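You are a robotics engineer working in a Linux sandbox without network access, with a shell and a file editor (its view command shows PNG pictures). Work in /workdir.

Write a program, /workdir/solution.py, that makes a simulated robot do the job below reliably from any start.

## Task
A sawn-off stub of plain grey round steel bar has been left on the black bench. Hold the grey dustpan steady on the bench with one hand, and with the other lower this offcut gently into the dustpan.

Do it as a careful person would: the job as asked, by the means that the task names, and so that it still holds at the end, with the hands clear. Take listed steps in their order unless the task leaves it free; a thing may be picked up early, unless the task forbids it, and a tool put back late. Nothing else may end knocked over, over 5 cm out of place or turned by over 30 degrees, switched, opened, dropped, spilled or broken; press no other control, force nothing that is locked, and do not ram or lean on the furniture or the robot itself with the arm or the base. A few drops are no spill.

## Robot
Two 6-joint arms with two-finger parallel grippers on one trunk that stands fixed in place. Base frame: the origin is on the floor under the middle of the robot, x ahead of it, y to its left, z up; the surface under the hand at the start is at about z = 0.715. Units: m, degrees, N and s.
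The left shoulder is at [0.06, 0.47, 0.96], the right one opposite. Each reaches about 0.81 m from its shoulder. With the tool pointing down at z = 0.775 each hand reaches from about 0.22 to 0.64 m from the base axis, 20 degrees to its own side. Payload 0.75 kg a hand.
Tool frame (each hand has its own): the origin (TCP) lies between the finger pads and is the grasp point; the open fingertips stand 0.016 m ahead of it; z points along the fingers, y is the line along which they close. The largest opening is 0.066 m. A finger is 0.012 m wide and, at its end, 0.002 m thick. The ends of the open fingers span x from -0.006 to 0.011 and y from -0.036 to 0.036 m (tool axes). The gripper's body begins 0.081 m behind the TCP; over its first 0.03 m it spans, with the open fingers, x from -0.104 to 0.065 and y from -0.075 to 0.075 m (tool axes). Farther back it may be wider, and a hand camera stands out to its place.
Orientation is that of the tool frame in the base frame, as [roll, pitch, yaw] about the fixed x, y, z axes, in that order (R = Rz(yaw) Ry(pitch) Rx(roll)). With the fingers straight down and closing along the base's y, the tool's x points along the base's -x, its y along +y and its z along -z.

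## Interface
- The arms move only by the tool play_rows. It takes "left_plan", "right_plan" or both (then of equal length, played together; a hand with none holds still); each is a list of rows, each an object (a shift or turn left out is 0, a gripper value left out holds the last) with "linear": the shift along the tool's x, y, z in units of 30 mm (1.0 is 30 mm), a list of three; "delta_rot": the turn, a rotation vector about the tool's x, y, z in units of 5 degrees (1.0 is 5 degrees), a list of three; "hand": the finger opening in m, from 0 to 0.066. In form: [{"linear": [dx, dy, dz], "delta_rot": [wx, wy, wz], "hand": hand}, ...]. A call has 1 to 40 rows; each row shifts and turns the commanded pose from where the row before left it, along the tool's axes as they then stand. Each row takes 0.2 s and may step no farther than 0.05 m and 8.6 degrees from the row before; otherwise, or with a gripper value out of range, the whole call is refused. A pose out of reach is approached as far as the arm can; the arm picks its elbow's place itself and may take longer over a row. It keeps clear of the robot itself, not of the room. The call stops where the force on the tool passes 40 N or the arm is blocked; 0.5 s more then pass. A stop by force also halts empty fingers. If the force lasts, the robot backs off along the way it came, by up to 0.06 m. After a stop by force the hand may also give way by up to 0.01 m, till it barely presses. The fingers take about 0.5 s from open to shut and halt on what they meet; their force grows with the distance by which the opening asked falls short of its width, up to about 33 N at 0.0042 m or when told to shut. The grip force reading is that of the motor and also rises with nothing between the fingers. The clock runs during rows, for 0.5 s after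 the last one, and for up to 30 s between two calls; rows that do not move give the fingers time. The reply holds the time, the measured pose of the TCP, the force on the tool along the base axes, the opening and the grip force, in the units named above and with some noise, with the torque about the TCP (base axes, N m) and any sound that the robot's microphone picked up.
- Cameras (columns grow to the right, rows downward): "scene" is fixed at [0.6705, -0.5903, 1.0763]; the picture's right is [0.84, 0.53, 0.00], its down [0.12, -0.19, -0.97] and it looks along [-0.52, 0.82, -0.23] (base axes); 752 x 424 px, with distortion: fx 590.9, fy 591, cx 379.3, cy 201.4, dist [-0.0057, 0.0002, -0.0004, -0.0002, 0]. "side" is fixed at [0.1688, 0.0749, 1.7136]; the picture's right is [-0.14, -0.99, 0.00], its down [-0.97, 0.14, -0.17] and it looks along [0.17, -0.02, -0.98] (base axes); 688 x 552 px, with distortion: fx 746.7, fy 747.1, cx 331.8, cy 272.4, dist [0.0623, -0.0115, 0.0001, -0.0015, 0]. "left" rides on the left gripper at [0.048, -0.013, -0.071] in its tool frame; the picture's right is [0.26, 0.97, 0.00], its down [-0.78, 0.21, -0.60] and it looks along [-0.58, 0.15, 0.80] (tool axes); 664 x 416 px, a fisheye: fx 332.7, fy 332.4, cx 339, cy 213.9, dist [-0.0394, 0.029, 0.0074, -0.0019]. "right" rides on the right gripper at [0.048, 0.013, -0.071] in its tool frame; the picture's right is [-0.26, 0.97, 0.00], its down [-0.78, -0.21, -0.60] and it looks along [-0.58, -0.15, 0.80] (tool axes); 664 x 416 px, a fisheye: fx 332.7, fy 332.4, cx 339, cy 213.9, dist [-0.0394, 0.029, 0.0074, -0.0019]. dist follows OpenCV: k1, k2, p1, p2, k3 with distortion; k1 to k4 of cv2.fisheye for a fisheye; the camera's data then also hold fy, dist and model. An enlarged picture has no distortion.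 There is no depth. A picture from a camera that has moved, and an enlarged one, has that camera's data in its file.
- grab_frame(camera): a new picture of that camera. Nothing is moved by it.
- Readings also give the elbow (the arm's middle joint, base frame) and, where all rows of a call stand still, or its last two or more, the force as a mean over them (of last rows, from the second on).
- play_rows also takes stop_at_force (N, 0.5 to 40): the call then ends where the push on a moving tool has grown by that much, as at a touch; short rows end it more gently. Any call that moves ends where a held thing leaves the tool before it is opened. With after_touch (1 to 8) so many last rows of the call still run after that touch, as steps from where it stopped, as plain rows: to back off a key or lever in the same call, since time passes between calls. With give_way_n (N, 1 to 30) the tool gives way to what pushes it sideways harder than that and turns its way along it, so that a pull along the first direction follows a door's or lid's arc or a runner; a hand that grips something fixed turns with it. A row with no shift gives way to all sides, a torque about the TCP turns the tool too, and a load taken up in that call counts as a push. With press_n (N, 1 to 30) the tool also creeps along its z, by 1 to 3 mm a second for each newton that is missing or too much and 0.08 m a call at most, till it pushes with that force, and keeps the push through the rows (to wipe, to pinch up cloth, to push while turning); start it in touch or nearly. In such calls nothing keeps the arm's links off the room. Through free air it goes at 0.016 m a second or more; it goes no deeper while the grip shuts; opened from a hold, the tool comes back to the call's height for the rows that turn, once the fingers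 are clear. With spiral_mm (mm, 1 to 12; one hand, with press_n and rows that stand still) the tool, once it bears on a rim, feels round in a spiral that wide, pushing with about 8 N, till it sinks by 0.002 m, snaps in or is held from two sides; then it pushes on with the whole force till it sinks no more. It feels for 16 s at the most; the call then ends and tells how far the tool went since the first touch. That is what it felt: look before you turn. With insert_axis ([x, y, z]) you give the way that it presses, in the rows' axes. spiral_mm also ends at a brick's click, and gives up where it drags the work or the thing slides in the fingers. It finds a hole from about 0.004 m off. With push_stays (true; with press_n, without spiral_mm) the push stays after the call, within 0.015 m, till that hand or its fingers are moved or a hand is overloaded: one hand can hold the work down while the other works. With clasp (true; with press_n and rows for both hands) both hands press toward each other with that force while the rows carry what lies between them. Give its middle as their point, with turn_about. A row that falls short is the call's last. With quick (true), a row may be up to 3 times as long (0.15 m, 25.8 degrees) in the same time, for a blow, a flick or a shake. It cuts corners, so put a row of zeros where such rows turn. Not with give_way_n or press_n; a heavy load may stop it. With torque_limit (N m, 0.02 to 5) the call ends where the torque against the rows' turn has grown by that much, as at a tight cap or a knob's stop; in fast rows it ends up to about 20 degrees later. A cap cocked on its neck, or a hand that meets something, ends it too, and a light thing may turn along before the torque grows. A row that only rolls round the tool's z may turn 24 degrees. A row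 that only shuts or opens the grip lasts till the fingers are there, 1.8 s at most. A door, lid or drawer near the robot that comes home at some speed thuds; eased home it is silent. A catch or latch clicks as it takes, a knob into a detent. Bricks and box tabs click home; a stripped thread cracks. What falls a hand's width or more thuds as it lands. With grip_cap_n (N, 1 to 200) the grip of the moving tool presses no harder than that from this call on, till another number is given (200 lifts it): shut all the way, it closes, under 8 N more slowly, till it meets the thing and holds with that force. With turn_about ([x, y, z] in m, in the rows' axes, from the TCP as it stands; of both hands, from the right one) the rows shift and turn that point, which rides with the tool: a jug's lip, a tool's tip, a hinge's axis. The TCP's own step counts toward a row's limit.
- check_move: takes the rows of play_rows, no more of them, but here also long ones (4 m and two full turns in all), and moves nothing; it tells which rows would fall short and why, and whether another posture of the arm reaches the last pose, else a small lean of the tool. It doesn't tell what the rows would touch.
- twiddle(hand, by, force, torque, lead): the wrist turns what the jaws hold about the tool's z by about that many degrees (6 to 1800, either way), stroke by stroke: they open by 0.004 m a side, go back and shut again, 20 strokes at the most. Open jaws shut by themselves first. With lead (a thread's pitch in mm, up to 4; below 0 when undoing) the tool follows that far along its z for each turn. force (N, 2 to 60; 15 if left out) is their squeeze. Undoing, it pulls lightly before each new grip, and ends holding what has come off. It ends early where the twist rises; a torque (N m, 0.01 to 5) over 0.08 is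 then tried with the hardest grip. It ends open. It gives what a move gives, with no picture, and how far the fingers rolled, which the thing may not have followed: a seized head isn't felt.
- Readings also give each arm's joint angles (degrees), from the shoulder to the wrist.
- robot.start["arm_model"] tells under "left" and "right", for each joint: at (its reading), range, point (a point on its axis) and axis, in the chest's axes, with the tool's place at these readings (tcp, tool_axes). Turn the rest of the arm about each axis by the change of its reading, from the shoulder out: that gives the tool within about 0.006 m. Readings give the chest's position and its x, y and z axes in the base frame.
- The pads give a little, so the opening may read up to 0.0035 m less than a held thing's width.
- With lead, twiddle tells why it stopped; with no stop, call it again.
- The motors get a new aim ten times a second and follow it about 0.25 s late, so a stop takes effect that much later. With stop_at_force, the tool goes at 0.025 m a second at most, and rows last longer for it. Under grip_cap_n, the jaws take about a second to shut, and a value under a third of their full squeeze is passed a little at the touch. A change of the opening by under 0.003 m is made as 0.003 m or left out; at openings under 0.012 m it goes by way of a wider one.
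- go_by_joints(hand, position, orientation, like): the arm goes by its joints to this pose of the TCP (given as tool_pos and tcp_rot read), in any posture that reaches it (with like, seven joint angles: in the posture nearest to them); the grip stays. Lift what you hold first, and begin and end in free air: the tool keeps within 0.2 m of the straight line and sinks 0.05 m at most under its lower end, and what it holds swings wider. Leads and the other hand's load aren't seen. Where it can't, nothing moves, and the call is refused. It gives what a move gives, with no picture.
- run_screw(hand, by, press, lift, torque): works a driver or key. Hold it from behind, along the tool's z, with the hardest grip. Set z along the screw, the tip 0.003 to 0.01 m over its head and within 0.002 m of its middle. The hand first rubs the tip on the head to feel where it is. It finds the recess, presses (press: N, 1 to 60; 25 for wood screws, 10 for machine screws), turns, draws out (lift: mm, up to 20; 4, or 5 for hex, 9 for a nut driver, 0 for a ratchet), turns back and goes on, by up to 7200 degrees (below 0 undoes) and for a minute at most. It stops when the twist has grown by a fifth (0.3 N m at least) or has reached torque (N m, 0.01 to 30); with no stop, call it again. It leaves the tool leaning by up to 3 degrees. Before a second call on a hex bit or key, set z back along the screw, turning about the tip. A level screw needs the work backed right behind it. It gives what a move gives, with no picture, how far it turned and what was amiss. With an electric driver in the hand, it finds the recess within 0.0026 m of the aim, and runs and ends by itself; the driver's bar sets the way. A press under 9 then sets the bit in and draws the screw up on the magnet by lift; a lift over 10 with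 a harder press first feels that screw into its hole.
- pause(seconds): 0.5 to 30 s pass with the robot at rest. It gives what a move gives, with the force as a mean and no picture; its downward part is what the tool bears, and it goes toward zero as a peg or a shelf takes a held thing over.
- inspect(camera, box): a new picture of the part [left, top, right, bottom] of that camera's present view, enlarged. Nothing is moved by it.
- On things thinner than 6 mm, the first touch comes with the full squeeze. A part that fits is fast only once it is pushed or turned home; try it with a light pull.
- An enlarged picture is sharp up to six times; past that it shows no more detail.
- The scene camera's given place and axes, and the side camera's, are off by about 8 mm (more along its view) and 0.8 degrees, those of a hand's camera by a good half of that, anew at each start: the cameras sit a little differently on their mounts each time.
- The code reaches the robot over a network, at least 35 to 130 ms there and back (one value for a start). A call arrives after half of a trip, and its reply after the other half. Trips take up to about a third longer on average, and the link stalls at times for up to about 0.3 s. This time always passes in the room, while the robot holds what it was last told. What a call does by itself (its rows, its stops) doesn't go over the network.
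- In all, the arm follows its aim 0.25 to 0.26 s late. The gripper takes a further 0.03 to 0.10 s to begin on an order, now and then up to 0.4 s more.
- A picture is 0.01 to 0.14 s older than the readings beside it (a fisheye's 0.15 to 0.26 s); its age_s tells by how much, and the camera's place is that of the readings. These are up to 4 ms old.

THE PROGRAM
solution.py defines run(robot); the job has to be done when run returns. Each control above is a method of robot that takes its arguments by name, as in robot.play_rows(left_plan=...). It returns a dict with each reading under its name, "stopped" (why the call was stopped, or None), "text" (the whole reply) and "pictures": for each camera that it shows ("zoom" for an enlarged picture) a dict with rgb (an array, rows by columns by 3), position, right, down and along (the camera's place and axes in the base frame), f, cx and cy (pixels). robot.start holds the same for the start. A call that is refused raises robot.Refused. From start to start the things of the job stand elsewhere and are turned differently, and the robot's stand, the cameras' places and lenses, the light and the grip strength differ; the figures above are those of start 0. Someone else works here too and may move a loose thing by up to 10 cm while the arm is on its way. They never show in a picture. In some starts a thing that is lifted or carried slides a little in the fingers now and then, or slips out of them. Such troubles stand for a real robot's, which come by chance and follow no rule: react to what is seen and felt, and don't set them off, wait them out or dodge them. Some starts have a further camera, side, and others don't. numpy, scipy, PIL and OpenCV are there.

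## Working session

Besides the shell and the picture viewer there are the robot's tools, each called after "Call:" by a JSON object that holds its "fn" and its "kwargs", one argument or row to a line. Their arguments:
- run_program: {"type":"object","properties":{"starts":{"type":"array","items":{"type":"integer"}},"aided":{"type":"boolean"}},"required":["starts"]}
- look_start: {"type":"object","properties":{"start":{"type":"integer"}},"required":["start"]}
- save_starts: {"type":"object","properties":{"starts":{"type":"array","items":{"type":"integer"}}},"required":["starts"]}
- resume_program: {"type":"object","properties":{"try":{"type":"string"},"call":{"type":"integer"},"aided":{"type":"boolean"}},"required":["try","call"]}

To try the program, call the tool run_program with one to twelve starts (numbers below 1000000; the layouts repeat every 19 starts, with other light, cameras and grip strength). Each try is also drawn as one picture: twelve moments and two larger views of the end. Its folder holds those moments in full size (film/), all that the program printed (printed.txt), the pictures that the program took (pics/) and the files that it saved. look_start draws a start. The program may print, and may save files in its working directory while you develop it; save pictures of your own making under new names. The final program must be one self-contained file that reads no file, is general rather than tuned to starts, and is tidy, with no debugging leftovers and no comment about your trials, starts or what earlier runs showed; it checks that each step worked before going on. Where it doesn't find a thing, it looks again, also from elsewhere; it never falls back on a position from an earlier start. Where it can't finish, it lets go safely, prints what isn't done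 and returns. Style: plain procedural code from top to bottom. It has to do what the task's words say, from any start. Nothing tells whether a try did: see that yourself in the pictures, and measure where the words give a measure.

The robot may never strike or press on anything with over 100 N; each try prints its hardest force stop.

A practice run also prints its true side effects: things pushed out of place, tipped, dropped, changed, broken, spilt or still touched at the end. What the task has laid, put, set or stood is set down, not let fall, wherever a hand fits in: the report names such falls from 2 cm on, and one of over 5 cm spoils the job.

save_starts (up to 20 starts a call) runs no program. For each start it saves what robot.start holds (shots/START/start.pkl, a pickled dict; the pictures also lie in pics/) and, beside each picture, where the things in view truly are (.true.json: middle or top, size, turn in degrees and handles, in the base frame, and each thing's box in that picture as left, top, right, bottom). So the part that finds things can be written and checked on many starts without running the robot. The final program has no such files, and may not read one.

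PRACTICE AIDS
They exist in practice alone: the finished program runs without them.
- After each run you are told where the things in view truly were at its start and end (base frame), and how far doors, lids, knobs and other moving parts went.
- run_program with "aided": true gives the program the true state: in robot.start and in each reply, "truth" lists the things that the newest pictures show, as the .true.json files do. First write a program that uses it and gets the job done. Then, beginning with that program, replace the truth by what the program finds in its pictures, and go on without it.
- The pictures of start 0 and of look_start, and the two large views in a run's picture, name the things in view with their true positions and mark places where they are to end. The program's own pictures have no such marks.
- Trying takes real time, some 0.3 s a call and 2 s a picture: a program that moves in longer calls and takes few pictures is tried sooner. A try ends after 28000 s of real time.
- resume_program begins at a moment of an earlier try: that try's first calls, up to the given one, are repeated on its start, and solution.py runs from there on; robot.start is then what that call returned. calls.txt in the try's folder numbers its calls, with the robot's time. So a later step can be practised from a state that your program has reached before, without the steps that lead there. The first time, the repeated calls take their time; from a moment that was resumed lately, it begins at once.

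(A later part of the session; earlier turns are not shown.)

View /workdir/v/b.jpg

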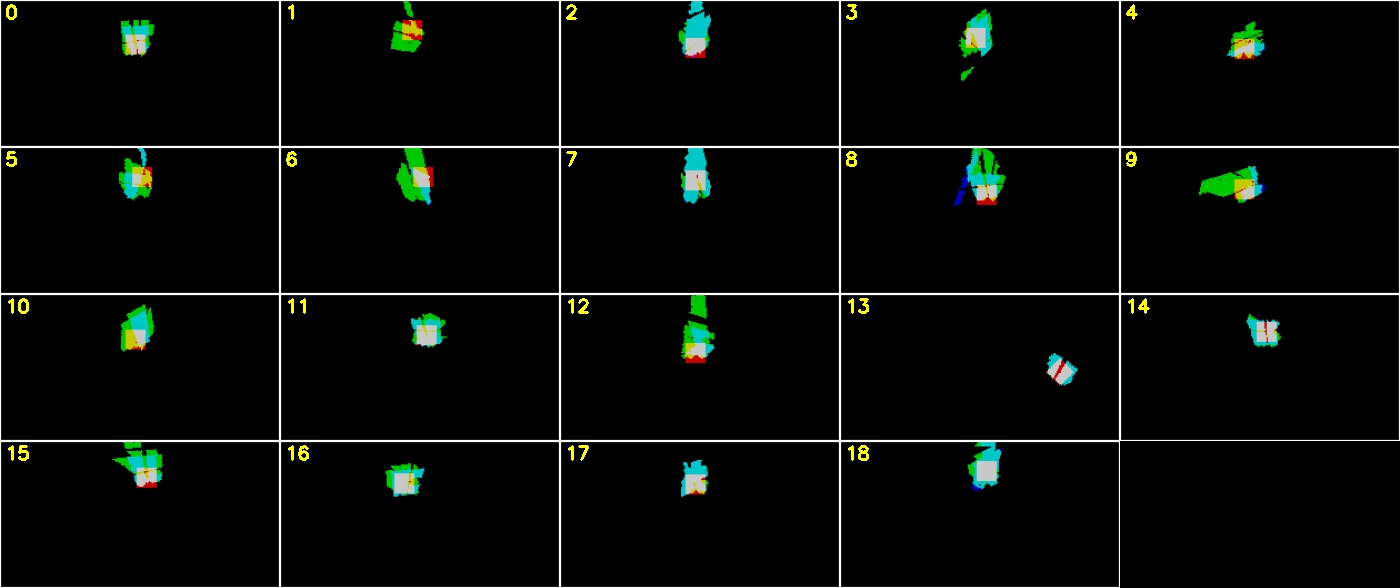

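```bash
cd /workdir; ls -la . dev runs; wc -l dev/p*.py
```

```text
.:
total 48
drwxr-xr-x  8 agent agent 4096 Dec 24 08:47 .
drwxr-xr-x 22 root  root  4096 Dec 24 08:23 ..
drwxr-xr-x  2 agent agent 4096 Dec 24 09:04 dev
-rw-r--r--  1 agent agent  704 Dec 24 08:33 mont.py
drwxr-xr-x  2 agent agent 4096 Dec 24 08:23 pics
drwxr-xr-x  9 agent agent 4096 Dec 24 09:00 runs
drwxr-xr-x 42 agent agent 4096 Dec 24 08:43 shots
-rw-r--r--  1 agent agent 3540 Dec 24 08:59 solution.py
drwxr-xr-x  3 agent agent 4096 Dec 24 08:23 start0
-rw-r--r--  1 agent agent  776 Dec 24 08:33 summ.py
drwxr-xr-x  2 agent agent 4096 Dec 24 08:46 v

dev:
total 96
drwxr-xr-x 2 agent agent  4096 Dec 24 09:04 .
drwxr-xr-x 8 agent agent  4096 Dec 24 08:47 ..
-rw-r--r-- 1 agent agent  3016 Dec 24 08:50 ba.py
-rw-r--r-- 1 agent agent  1130 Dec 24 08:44 base0.py
-rw-r--r-- 1 agent agent  1569 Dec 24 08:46 cam.py
-rw-r--r-- 1 agent agent  1707 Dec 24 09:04 off.py
-rw-r--r-- 1 agent agent  5369 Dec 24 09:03 p1_geometry.py
-rw-r--r-- 1 agent agent 15673 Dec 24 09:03 p2_pictures.py
-rw-r--r-- 1 agent agent  7435 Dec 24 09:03 p3_things.py
-rw-r--r-- 1 agent agent  8711 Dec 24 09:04 p4_plan.py
-rw-r--r-- 1 agent agent   582 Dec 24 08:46 t1.py
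-rw-r--r-- 1 agent agent   923 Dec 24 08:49 t2.py
-rw-r--r-- 1 agent agent  2203 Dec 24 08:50 t3.py
-rw-r--r-- 1 agent agent  2971 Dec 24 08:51 t4.py
-rw-r--r-- 1 agent agent   491 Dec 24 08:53 t5.py
-rw-r--r-- 1 agent agent  1193 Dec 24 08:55 t6.py
-rw-r--r-- 1 agent agent   939 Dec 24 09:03 t7.py

runs:
total 36
drwxr-xr-x 9 agent agent 4096 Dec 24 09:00 .
drwxr-xr-x 8 agent agent 4096 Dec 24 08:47 ..
drwxr-xr-x 4 agent agent 4096 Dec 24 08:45 003_start0
drwxr-xr-x 4 agent agent 4096 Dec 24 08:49 004_start1
drwxr-xr-x 4 agent agent 4096 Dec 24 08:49 004_start14
drwxr-xr-x 4 agent agent 4096 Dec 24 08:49 004_start5
drwxr-xr-x 4 agent agent 4096 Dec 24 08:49 004_start7
drwxr-xr-x 4 agent agent 4096 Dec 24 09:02 005_start14
drwxr-xr-x 4 agent agent 4096 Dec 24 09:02 005_start7
  138 dev/p1_geometry.py
  304 dev/p2_pictures.py
  154 dev/p3_things.py
  176 dev/p4_plan.py
  772 total
```

```bash
cd /workdir; cat dev/p1_geometry.py; cat dev/p2_pictures.py
```

```text
"""Hold the dustpan on the bench with one hand and lower the steel offcut into it with the other.

The dustpan and the offcut are found by fitting their outlines to the pictures. The two
grips are chosen together, so that the arms clear each other and whatever stands tall on
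the bench. Each hand is steered to its grip by its own camera, and the offcut is let go only
after the dustpan has been felt to bear it. Lengths are in metres, angles in radians.
"""
import itertools

import cv2
import numpy as np
from scipy import ndimage
from scipy.spatial.transform import Rotation

HANDS = ("left", "right")
UP = np.array([0.0, 0.0, 1.0])
BENCH = 0.715
AREA = (0.10, 0.75, -0.60, 0.65)  # x and y limits of the part of the bench that is searched
MAP_CELL = 0.005

# The offcut.
BAR_RADIUS, BAR_LENGTH = 0.0225, 0.060

# The dustpan, from the middle of its footprint, with x running from the handle to the lip.
PAN_BACK, PAN_KNEE, PAN_FLOOR_END, PAN_WALL_END = -0.0463, 0.0065, 0.1243, 0.156
PAN_HALF, PAN_RIM, PAN_FLOOR, PAN_WALL = 0.1225, 0.047, 0.004, 0.0035
HANDLE_ROOT, HANDLE_END = np.array([-0.05, 0.0, 0.042]), np.array([-0.16, 0.0, 0.0523])
HANDLE_RADIUS = 0.0116

# The robot.
OPEN = 0.066
SHOULDER = {"left": np.array([0.06, 0.47, 0.96]), "right": np.array([0.06, -0.47, 0.96])}
UPPER_ARM, FOREARM, WRIST_TO_TCP = 0.306, 0.300, 0.200
PAD_MIDDLE = np.array([0.004, 0.0, 0.005])
DECK_LOW, DECK_HIGH = np.array([-0.30, -0.60, 0.780]), np.array([0.172, 0.60, 0.834])
ARM_RADII = np.array([0.010, 0.017, 0.024] * 2  # fingers
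                     + [0.033, 0.033, 0.036, 0.017, 0.025, 0.033, 0.038, 0.038]  # gripper
                     + [0.044] * 3 + [0.032] * 4 + [0.055] * 2 + [0.035] * 5)  # arm
FINGER_BALLS = 6

BARRED = 100.0  # the cost of a pose that must not be taken


# ---------------------------------------------------------------- geometry

def unit(v):
    v = np.asarray(v, float)
    return v / (np.linalg.norm(v, axis=-1, keepdims=True) + 1e-12)


def turn(vector):
    return cv2.Rodrigues(np.asarray(vector, float))[0]


def turn_vector(matrix):
    return Rotation.from_matrix(matrix).as_rotvec()


def wrap(angle):
    return (angle + np.pi) % (2 * np.pi) - np.pi


def tool_axes(poses):
    """The tool's axes in poses (x, y, z, heading, pitch, roll): the fingers point down with the
    back of the hand toward the heading, and then swing toward it by pitch and aside by roll."""
    angles = np.reshape(poses, (-1, 6))[:, [3, 5, 4]] * [1, 1, -1]
    axes = Rotation.from_euler("ZXY", angles).as_matrix() * [-1, 1, -1]
    return axes.reshape(np.shape(poses)[:-1] + (3, 3))


def make_pose(hand, position, axes):
    heading, roll, pitch = Rotation.from_matrix(axes * [-1, 1, -1]).as_euler("ZXY")
    return unwound(hand, np.r_[position, heading, -pitch, roll])


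def bearing(hand, points):
    return np.arctan2(points[..., 1] - SHOULDER[hand][1], points[..., 0] - SHOULDER[hand][0])


def unwound(hand, poses):
    """The poses with their headings within half a turn of the way that the arm points."""
    poses = np.array(poses, float)
    poses[..., 3] = bearing(hand, poses) + wrap(poses[..., 3] - bearing(hand, poses))
    return poses


def moved(poses, shift):
    poses = np.array(poses, float)
    poses[..., :3] += shift
    return poses


def backed(poses, distance):
    return moved(poses, -distance * tool_axes(poses)[..., 2])


def from_pan(pan, points):
    """Base coordinates of points in the frame of the dustpan at pan = (x, y, yaw)."""
    return np.asarray(points, float) @ turn(pan[2] * UP).T + [pan[0], pan[1], BENCH]


def to_pan(pan, points):
    return (np.asarray(points, float) - [pan[0], pan[1], BENCH]) @ turn(pan[2] * UP)


def wall_height(x):
    return np.interp(x, [PAN_KNEE, PAN_WALL_END], [PAN_RIM, PAN_FLOOR])


def arm_joints(hand, poses):
    """Places of the elbow and the wrist for poses of the tool."""
    wrist = poses[..., :3] - WRIST_TO_TCP * tool_axes(poses)[..., 2]
    span = np.linalg.norm(wrist - SHOULDER[hand], axis=-1, keepdims=True)
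    out = (wrist - SHOULDER[hand]) / span
    along = (UPPER_ARM ** 2 - FOREARM ** 2 + span ** 2) / (2 * span)
    above = np.sqrt(np.maximum(UPPER_ARM ** 2 - along ** 2, 0.0))
    return SHOULDER[hand] + along * out + above * unit(UP - out[..., 2:] * out), wrist


def arm_balls(hand, poses, opening=OPEN):
    """Middles of the balls that cover an arm; their radii are ARM_RADII."""
    fingers = [(x, side * (opening / 2 + y), z) for side in (-1, 1)
               for x, y, z in ((0.004, 0.003, 0.006), (0.002, 0.010, -0.020), (0.0, 0.018, -0.050))]
    camera = (0.050, -0.013 * np.sign(SHOULDER[hand][1]), -0.076)
    body = [(0.0, 0.043, -0.088), (0.0, -0.043, -0.088), (0.0, 0.0, -0.098), camera,
            (-0.045, 0.0, -0.120), (-0.085, 0.0, -0.118), (0.0, 0.0, -0.130), (0.0, 0.0, -0.165)]
    tool = np.array(fingers + body) @ np.swapaxes(tool_axes(poses), -1, -2) + poses[..., None, :3]
    elbow, wrist = (joint[..., None, :] for joint in arm_joints(hand, poses))
    steps = np.arange(7)[:, None] / 7
    return np.concatenate([tool, wrist + steps * (elbow - wrist),
                           elbow + steps * (SHOULDER[hand] - elbow)], -2)


def read_pose(readings, hand):
    axes = Rotation.from_euler("xyz", readings[hand + "_tcp_rot"], degrees=True).as_matrix()
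    return np.array(readings[hand + "_tool_pos"], float), axes


# ---------------------------------------------------------------- pictures

def project(view, points):
    """Pixels of points; those that the lens cannot show fall far outside the picture."""
    local = (points - view["position"]) @ view["axes"].T
    x, y, z = local[..., 0], local[..., 1], local[..., 2]
    k = view["dist"]
    off_axis = np.hypot(x, y) + 1e-12
    angle = np.arctan2(off_axis, z)
    if view["fisheye"]:
        a2 = angle ** 2
        scale = angle * (1 + a2 * (k[0] + a2 * (k[1] + a2 * (k[2] + a2 * k[3])))) / off_axis
        u, v = x * scale, y * scale
    else:
        u, v = x / np.maximum(z, 1e-3), y / np.maximum(z, 1e-3)
        r2 = u * u + v * v
        scale = 1 + r2 * (k[0] + r2 * (k[1] + r2 * k[4]))
        u, v = (u * scale + 2 * k[2] * u * v + k[3] * (r2 + 2 * u * u),
                v * scale + 2 * k[3] * u * v + k[2] * (r2 + 2 * v * v))
    pixels = np.stack([u, v], -1) * view["focal"] + view["centre"]
    return np.where((angle < 1.08)[..., None], pixels, -1000.0)


def pixel_rays(view, pixels):
    lens = np.diag(np.r_[view["focal"], 1.0])
    lens[:2, 2] = view["centre"]
    undistort = cv2.fisheye.undistortPoints if view["fisheye"] else cv2.undistortPoints
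    flat = undistort(pixels.reshape(-1, 1, 2).astype(float), lens, view["dist"]).reshape(-1, 2)
    return unit(np.c_[flat, np.ones(len(flat))] @ view["axes"])


def sample(image, pixels):
    """Values of an image at a list or a grid of pixels; zero outside of it."""
    grid = pixels.reshape(-1, pixels.shape[-2], 2).astype(np.float32)
    values = cv2.remap(image, grid, None, cv2.INTER_LINEAR)
    return values.reshape(pixels.shape[:-1] + image.shape[2:])


def shows(view, pixels):
    return sample(view["clear"], pixels) > 0.99


def shifted(view, shift, twist):
    """The view with its camera turned about its pivot and shifted."""
    rotation = turn(twist)
    position = view["pivot"] + rotation @ (view["position"] - view["pivot"]) + shift
    return dict(view, position=position, pivot=view["pivot"] + shift,
                axes=view["axes"] @ rotation.T)


def finger_edges(side, opening):
    """The three straight edges of a finger's outline (tool frame), each with the way out of it."""
    corners = np.array([[0.0157, 0.0150, -0.0170], [0.0092, 0.0010, 0.0160],
                        [0.0101, -0.0007, 0.0160], [-0.0005, -0.0007, 0.0160],
                        [-0.0160, 0.0033, -0.0288]])
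    corners[:, 1] = side * (corners[:, 1] + opening / 2)
    return [(corners[0], corners[1], (1, side, 0)), (corners[2], corners[3], (0, -side, 1)),
            (corners[3], corners[4], (-1, -side, 0))]


def plain_view(picture):
    rgb = np.asarray(picture["rgb"], np.float32)
    position = np.array(picture["position"], float)
    return {"rgb": rgb, "grey": cv2.GaussianBlur(rgb.mean(2), (0, 0), 0.8),
            "clear": np.ones(rgb.shape[:2], np.float32), "position": position, "pivot": position,
            "axes": np.array([picture["right"], picture["down"], picture["along"]], float),
            "focal": np.array([picture["f"], picture.get("fy", picture["f"])]),
            "centre": np.array([picture["cx"], picture["cy"]]),
            "dist": np.array(picture.get("dist", np.zeros(5)), float),
            "fisheye": picture.get("model") == "fisheye"}


def mask_robot(view, poses, openings, load):
    """Marks the pixels of a view that the robot's arms, fingers, deck and load leave clear."""
    height, width = view["grey"].shape
    grid = np.stack(np.meshgrid(np.arange(1.5, width, 4), np.arange(1.5, height, 4)), -1)
    rays, eye = pixel_rays(view, grid), view["position"]
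    hidden = rays @ view["axes"][2] < np.cos(1.05)
    near, far = np.sort([(DECK_LOW - eye) / (rays + 1e-9), (DECK_HIGH - eye) / (rays + 1e-9)], 0)
    hidden |= np.maximum(near.max(1), 0) < far.min(1)
    balls = [(load, np.full(len(load), 0.027))]
    for hand in HANDS:
        if view["camera"] != hand:
            balls.append((arm_balls(hand, poses[hand], openings[hand]), ARM_RADII))
            continue
        axes = tool_axes(poses[hand])
        lens = (eye - poses[hand][:3]) @ axes
        for side in (-1, 1):
            inside = np.ones(len(rays), bool)
            for start, end, outward in finger_edges(side, openings[hand]):
                normal = unit(np.cross(start - lens, end - lens))
                inside &= rays @ (axes @ normal) * np.sign(normal @ outward) < 0.012
            hidden |= inside
    for middles, radii in balls:
        grazing = np.sqrt(np.maximum(((middles - eye) ** 2).sum(1) - radii ** 2, 0))
        hidden |= (rays @ (middles - eye).T > grazing).any(1)
    clear = (~hidden).reshape(grid.shape[:2]).astype(np.float32)
    view["clear"] = np.pad(cv2.resize(clear, (width, height))[3:-3, 3:-3], 3)


def straight_edges(edges):
    """Points, directions and bright sides along edges given as (start, end, bright side, count)."""
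    parts = []
    for start, end, bright, count in edges:
        run = np.subtract(end, start)
        points = start + (np.arange(count)[:, None] + 0.5) / count * run
        parts.append(np.hstack([points, np.tile(np.r_[unit(run), bright], (count, 1))]))
    return np.hsplit(np.vstack(parts), 3)


def edge_candidates(view, pixels, normals, reach, either_way):
    """Offsets along each normal at which the picture steps from bright to dark, and how clearly."""
    offsets = np.arange(-reach - 2.0, reach + 3.0)
    line = pixels[:, None] + normals[:, None] * offsets[:, None]
    across = (normals[:, ::-1] * [1, -1])[:, None]
    grey = sum(sample(view["grey"], line + k * across) for k in (-1.5, 0, 1.5)) / 3
    drop = grey[:, :-2] - grey[:, 2:]
    drop = np.abs(drop) if either_way else drop
    before, here, after = drop[:, :-2], drop[:, 1:-1], drop[:, 2:]
    contrast = here / (np.minimum(grey[:, 2:-2], 60 if either_way else 255) + 15)
    peak = (here >= before) & (here > after) & (contrast > 0.04) & shows(view, line[:, 2:-2])
    fine = np.where(peak, 0.5 * (before - after) / np.minimum(before - 2 * here + after, -1e-6), 0)
    return offsets[2:-2] + fine, np.where(peak, contrast ** 2 / (contrast ** 2 + 0.01), 0)


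def fit_outline(model, guess, mean, spread, reaches, either_way=False):
    """Adjusts the values of model(values) -> (view, points, directions, bright sides, in sight)
    till its outline lies on the picture's edges. Returns the values, the share of the outline
    in sight that lies on an edge, and the share of the outline that is in sight."""
    values = np.array(guess, float)
    for reach in reaches:
        view, points, directions, bright, facing = model(values)
        pixels = project(view, points)
        normals = unit(project(view, points + 1e-4 * directions) - pixels)[:, ::-1] * [1, -1]
        normals *= np.sign(((pixels - project(view, points + 1e-4 * bright)) * normals)
                           .sum(1, keepdims=True))
        seen = facing & shows(view, pixels)
        offsets, strength = edge_candidates(view, pixels, normals, int(2.5 * reach + 2), either_way)
        strength *= seen[:, None]
        slopes = np.stack([((project(*model(values + step)[:2]) - pixels) * normals).sum(1) * 100
                           for step in np.diag(spread) / 100], 1) * seen[:, None]
        change, index = np.zeros(len(values)), np.arange(len(points))
        for _ in range(4):
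            pull = strength * np.exp(-0.5 * ((offsets - (slopes @ change)[:, None]) / reach) ** 2)
            best = pull.argmax(1)
            match = pull[index, best]
            weighted = slopes.T * match / reach ** 2
            change = np.linalg.solve(weighted @ slopes + np.eye(len(values)),
                                     weighted @ offsets[index, best] + (mean - values) / spread)
        values = values + change * spread
    return values, match.sum() / max(seen.sum(), 1), seen.sum() / max(facing.sum(), 1)


def best_fit(model, mean, spread, nudge, reach, either_way=False):
    """The best of several fits that start a nudge apart in the first two values."""
    reaches = np.geomspace(max(reach, 2.0), 1.4, 5)
    fits = []
    for step in ((0, 0), (1, 1), (1, -1), (-1, 1), (-1, -1)):
        guess = np.array(mean, float)
        guess[:2] += nudge * np.array(step)
        fits.append(fit_outline(model, guess, mean, spread, reaches, either_way))
    return max(fits, key=lambda fit: fit[1] * min(fit[2], 0.5)
               - 0.002 * (((fit[0] - mean) / spread) ** 2).sum())


def find_mount(views):
    """Shift and twist of a hand's camera on its mount, from views (tool frame) of open fingers."""
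    outline = straight_edges([edge + (12,) for side in (-1, 1) for edge in finger_edges(side, OPEN)])
    everywhere = np.ones(len(outline[0]), bool)
    spread, zero = np.array([0.0035] * 3 + [0.005] * 3), np.zeros(6)
    models = [lambda v, view=view: (shifted(view, v[:3], v[3:]), *outline, everywhere)
              for view in views]
    guesses = [best_fit(model, zero, spread, 0.004, 12)[0] for model in models]
    trials = [[fit_outline(model, guess, zero, spread, (2.0, 1.4)) for model in models]
              for guess in guesses]
    agreed = max(trials, key=lambda fits: sum(fit[1] for fit in fits))
    values, match, _ = max(agreed, key=lambda fit: fit[1])
    return values if match > 0.5 else zero


def bench_grid(cell, height):
    xs, ys = np.arange(AREA[0], AREA[1], cell), np.arange(AREA[2], AREA[3], cell)
    return np.stack(np.meshgrid(xs, ys, [BENCH + height], indexing="ij"), -1)[:, :, 0]


def slope_map(view, cell, height):
    """Seen from above at this height: the way in which the picture gets brighter, up to length 1."""
    pixels = project(view, bench_grid(cell, height))
    light = np.log(sample(view["grey"], pixels) + 15)
    slope = np.stack([ndimage.gaussian_filter(light, 1.2, order) for order in ((1, 0), (0, 1))])
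    clear = ndimage.binary_erosion(shows(view, pixels), iterations=2)
    return slope * clear / (np.hypot(*slope) + 0.06)


def outline_score(slopes, cell, points, inward):
    """For each place on the bench, how well an outline set down there follows the slopes."""
    score = np.zeros(slopes[0].shape[1:], np.float32)
    rows, columns = score.shape
    for slope, (i, j), way in zip(slopes, np.round(points[:, :2] / cell).astype(int), inward):
        source = slope[:, max(i, 0):rows + min(i, 0), max(j, 0):columns + min(j, 0)]
        score[max(-i, 0):rows + min(-i, 0), max(-j, 0):columns + min(-j, 0)] += (
            float(way[0]) * source[0] + float(way[1]) * source[1])
    return score / len(points)


def bench_grey(view):
    pixels = project(view, bench_grid(0.02, 0.0)[5:20])
    values = sample(view["grey"], pixels)[shows(view, pixels)]
    return np.percentile(values, 35) if len(values) else 255.0


# ---------------------------------------------------------------- the dustpan

def pan_outline(eye):
    """The dustpan's edges as they are seen from a point in its own frame."""
    edges = [((PAN_FLOOR_END, -0.116, PAN_FLOOR), (PAN_FLOOR_END, 0.116, PAN_FLOOR), (-1, 0, 0), 22)]
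    facing = [True]
    behind = PAN_BACK - eye[0] > 0.2 * eye[2]
    for side in (-1, 1):
        y, inward = side * PAN_HALF, (0, -side, 0)
        beside = side * eye[1] - PAN_HALF > 0.2 * eye[2]
        corner, foot = (PAN_BACK, y, PAN_RIM), (PAN_BACK + 0.001, y - side * 0.001, 0)
        flank = side * HANDLE_RADIUS * unit(np.cross(HANDLE_END - HANDLE_ROOT, eye - HANDLE_ROOT))
        edges += [(corner, (PAN_KNEE, y, PAN_RIM), inward, 6),
                  ((PAN_KNEE, y, PAN_RIM), (PAN_WALL_END, y, PAN_FLOOR), inward, 16),
                  (foot, (PAN_WALL_END, foot[1], 0), (0, -side, 1), 16),
                  (corner, (PAN_BACK, side * 0.018, PAN_RIM), (1, 0, 0), 10),
                  (foot, (foot[0], side * 0.03, 0), (1, 0, 1), 6),
                  (foot, corner, (1, -side, 0), 3),
                  (HANDLE_ROOT + flank, HANDLE_END + flank, -flank, 14)]
        facing += [True, not beside, beside, True, behind, beside != behind, True]
    return (*straight_edges(edges), np.repeat(facing, [edge[3] for edge in edges]))


def fit_pan(view, pan, doubt=0.01):
    """Fits the dustpan near pan, together with the error of the camera's height and level."""
    def model(values):
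        camera = shifted(view, values[3] * UP, [values[4], values[5], 0])
        points, directions, bright, facing = pan_outline(to_pan(values, camera["position"]))
        spin = turn(values[2] * UP).T
        return camera, from_pan(values, points), directions @ spin, bright @ spin, facing

    level = 0.04 if view["camera"] in HANDS else 0.01
    spread = np.array([0.02, 0.02, 0.08, 0.008, level, level])
    distance = np.linalg.norm(view["position"] - from_pan(pan, [0, 0, 0]))
    reach = min(view["focal"][0] * doubt / distance, 20)
    values, match, in_sight = best_fit(model, np.r_[pan, 0, 0, 0], spread, 0.7 * doubt, reach)
    floor = [(x, y, PAN_FLOOR) for x in np.linspace(-0.02, 0.11, 6) for y in np.linspace(-0.1, 0.1, 9)]
    pixels = project(model(values)[0], from_pan(values, floor))
    greys = sample(view["grey"], pixels)[shows(view, pixels)]
    pale = len(greys) >= 3 and np.percentile(greys, 30) > 100
    if not pale or match < 0.55 or in_sight < 0.25:
        return None
    return {"pan": values[:3], "rise": values[3], "tilt": np.r_[values[4:], 0], "match": match,
            "in_sight": in_sight, "camera": view["camera"]}


def search_pan(views):
    """The fits of the dustpan in those views that show it, wherever it is on the bench."""
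    cell, yaws = 0.006, np.radians(np.arange(0, 360, 5))
    heights = np.array([PAN_FLOOR, PAN_RIM / 2, PAN_RIM])
    points, _, inward, facing = pan_outline(np.array([0.0, 0.0, 1.0]))
    points, inward = points[facing][::2], unit(inward[facing][::2])
    levels = np.abs(points[:, 2:] - heights).argmin(1)
    scores = []
    for view in views:
        maps = [slope_map(view, cell, height) for height in heights]
        scores.append(np.stack([
            outline_score([maps[level] for level in levels], cell,
                          points @ turn(yaw * UP).T, inward @ turn(yaw * UP).T) for yaw in yaws]))
    window = (3, 9, 9)
    joint = sum(ndimage.maximum_filter(score, window, mode="wrap") ** 2 for score in scores)
    joint = ndimage.uniform_filter(joint, 3, mode="wrap")
    for _ in range(3):
        near = np.zeros(joint.shape, bool)
        near.flat[joint.argmax()] = True
        near = ndimage.maximum_filter(near, (5, 13, 13), mode="wrap")
        fits = []
        for view, score in zip(views, scores):
            k, i, j = np.unravel_index(np.where(near, score, -1).argmax(), score.shape)
            if score[k, i, j] > 0.12:
                fits.append(fit_pan(view, np.array([AREA[0] + i * cell, AREA[2] + j * cell, yaws[k]])))
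        fits = [fit for fit in fits if fit]
        if any(fit["match"] > 0.65 and fit["match"] * fit["in_sight"] > 0.45 for fit in fits):
            return fits
        joint[near] = 0
    return []


def mean_pan(fits):
    poses = np.array([fit["pan"] for fit in fits])
    poses[:, 2] = poses[0, 2] + wrap(poses[:, 2] - poses[0, 2])
    weights = np.array([(fit["match"] * fit["in_sight"]) ** 2
                        * np.array([1, 1, 0.1 if fit["camera"] in HANDS else 1]) for fit in fits])
    return (poses * weights).sum(0) / weights.sum(0)


def camera_error(view, fit, pan):
    """The shift and twist that make a view, with its fit of the dustpan, show it at pan."""
    spin = turn(wrap(pan[2] - fit["pan"][2]) * UP)
    pivot = from_pan(pan, to_pan(fit["pan"], view["pivot"] + fit["rise"] * UP))
    return pivot - view["pivot"], turn_vector(spin @ turn(fit["tilt"]))
```

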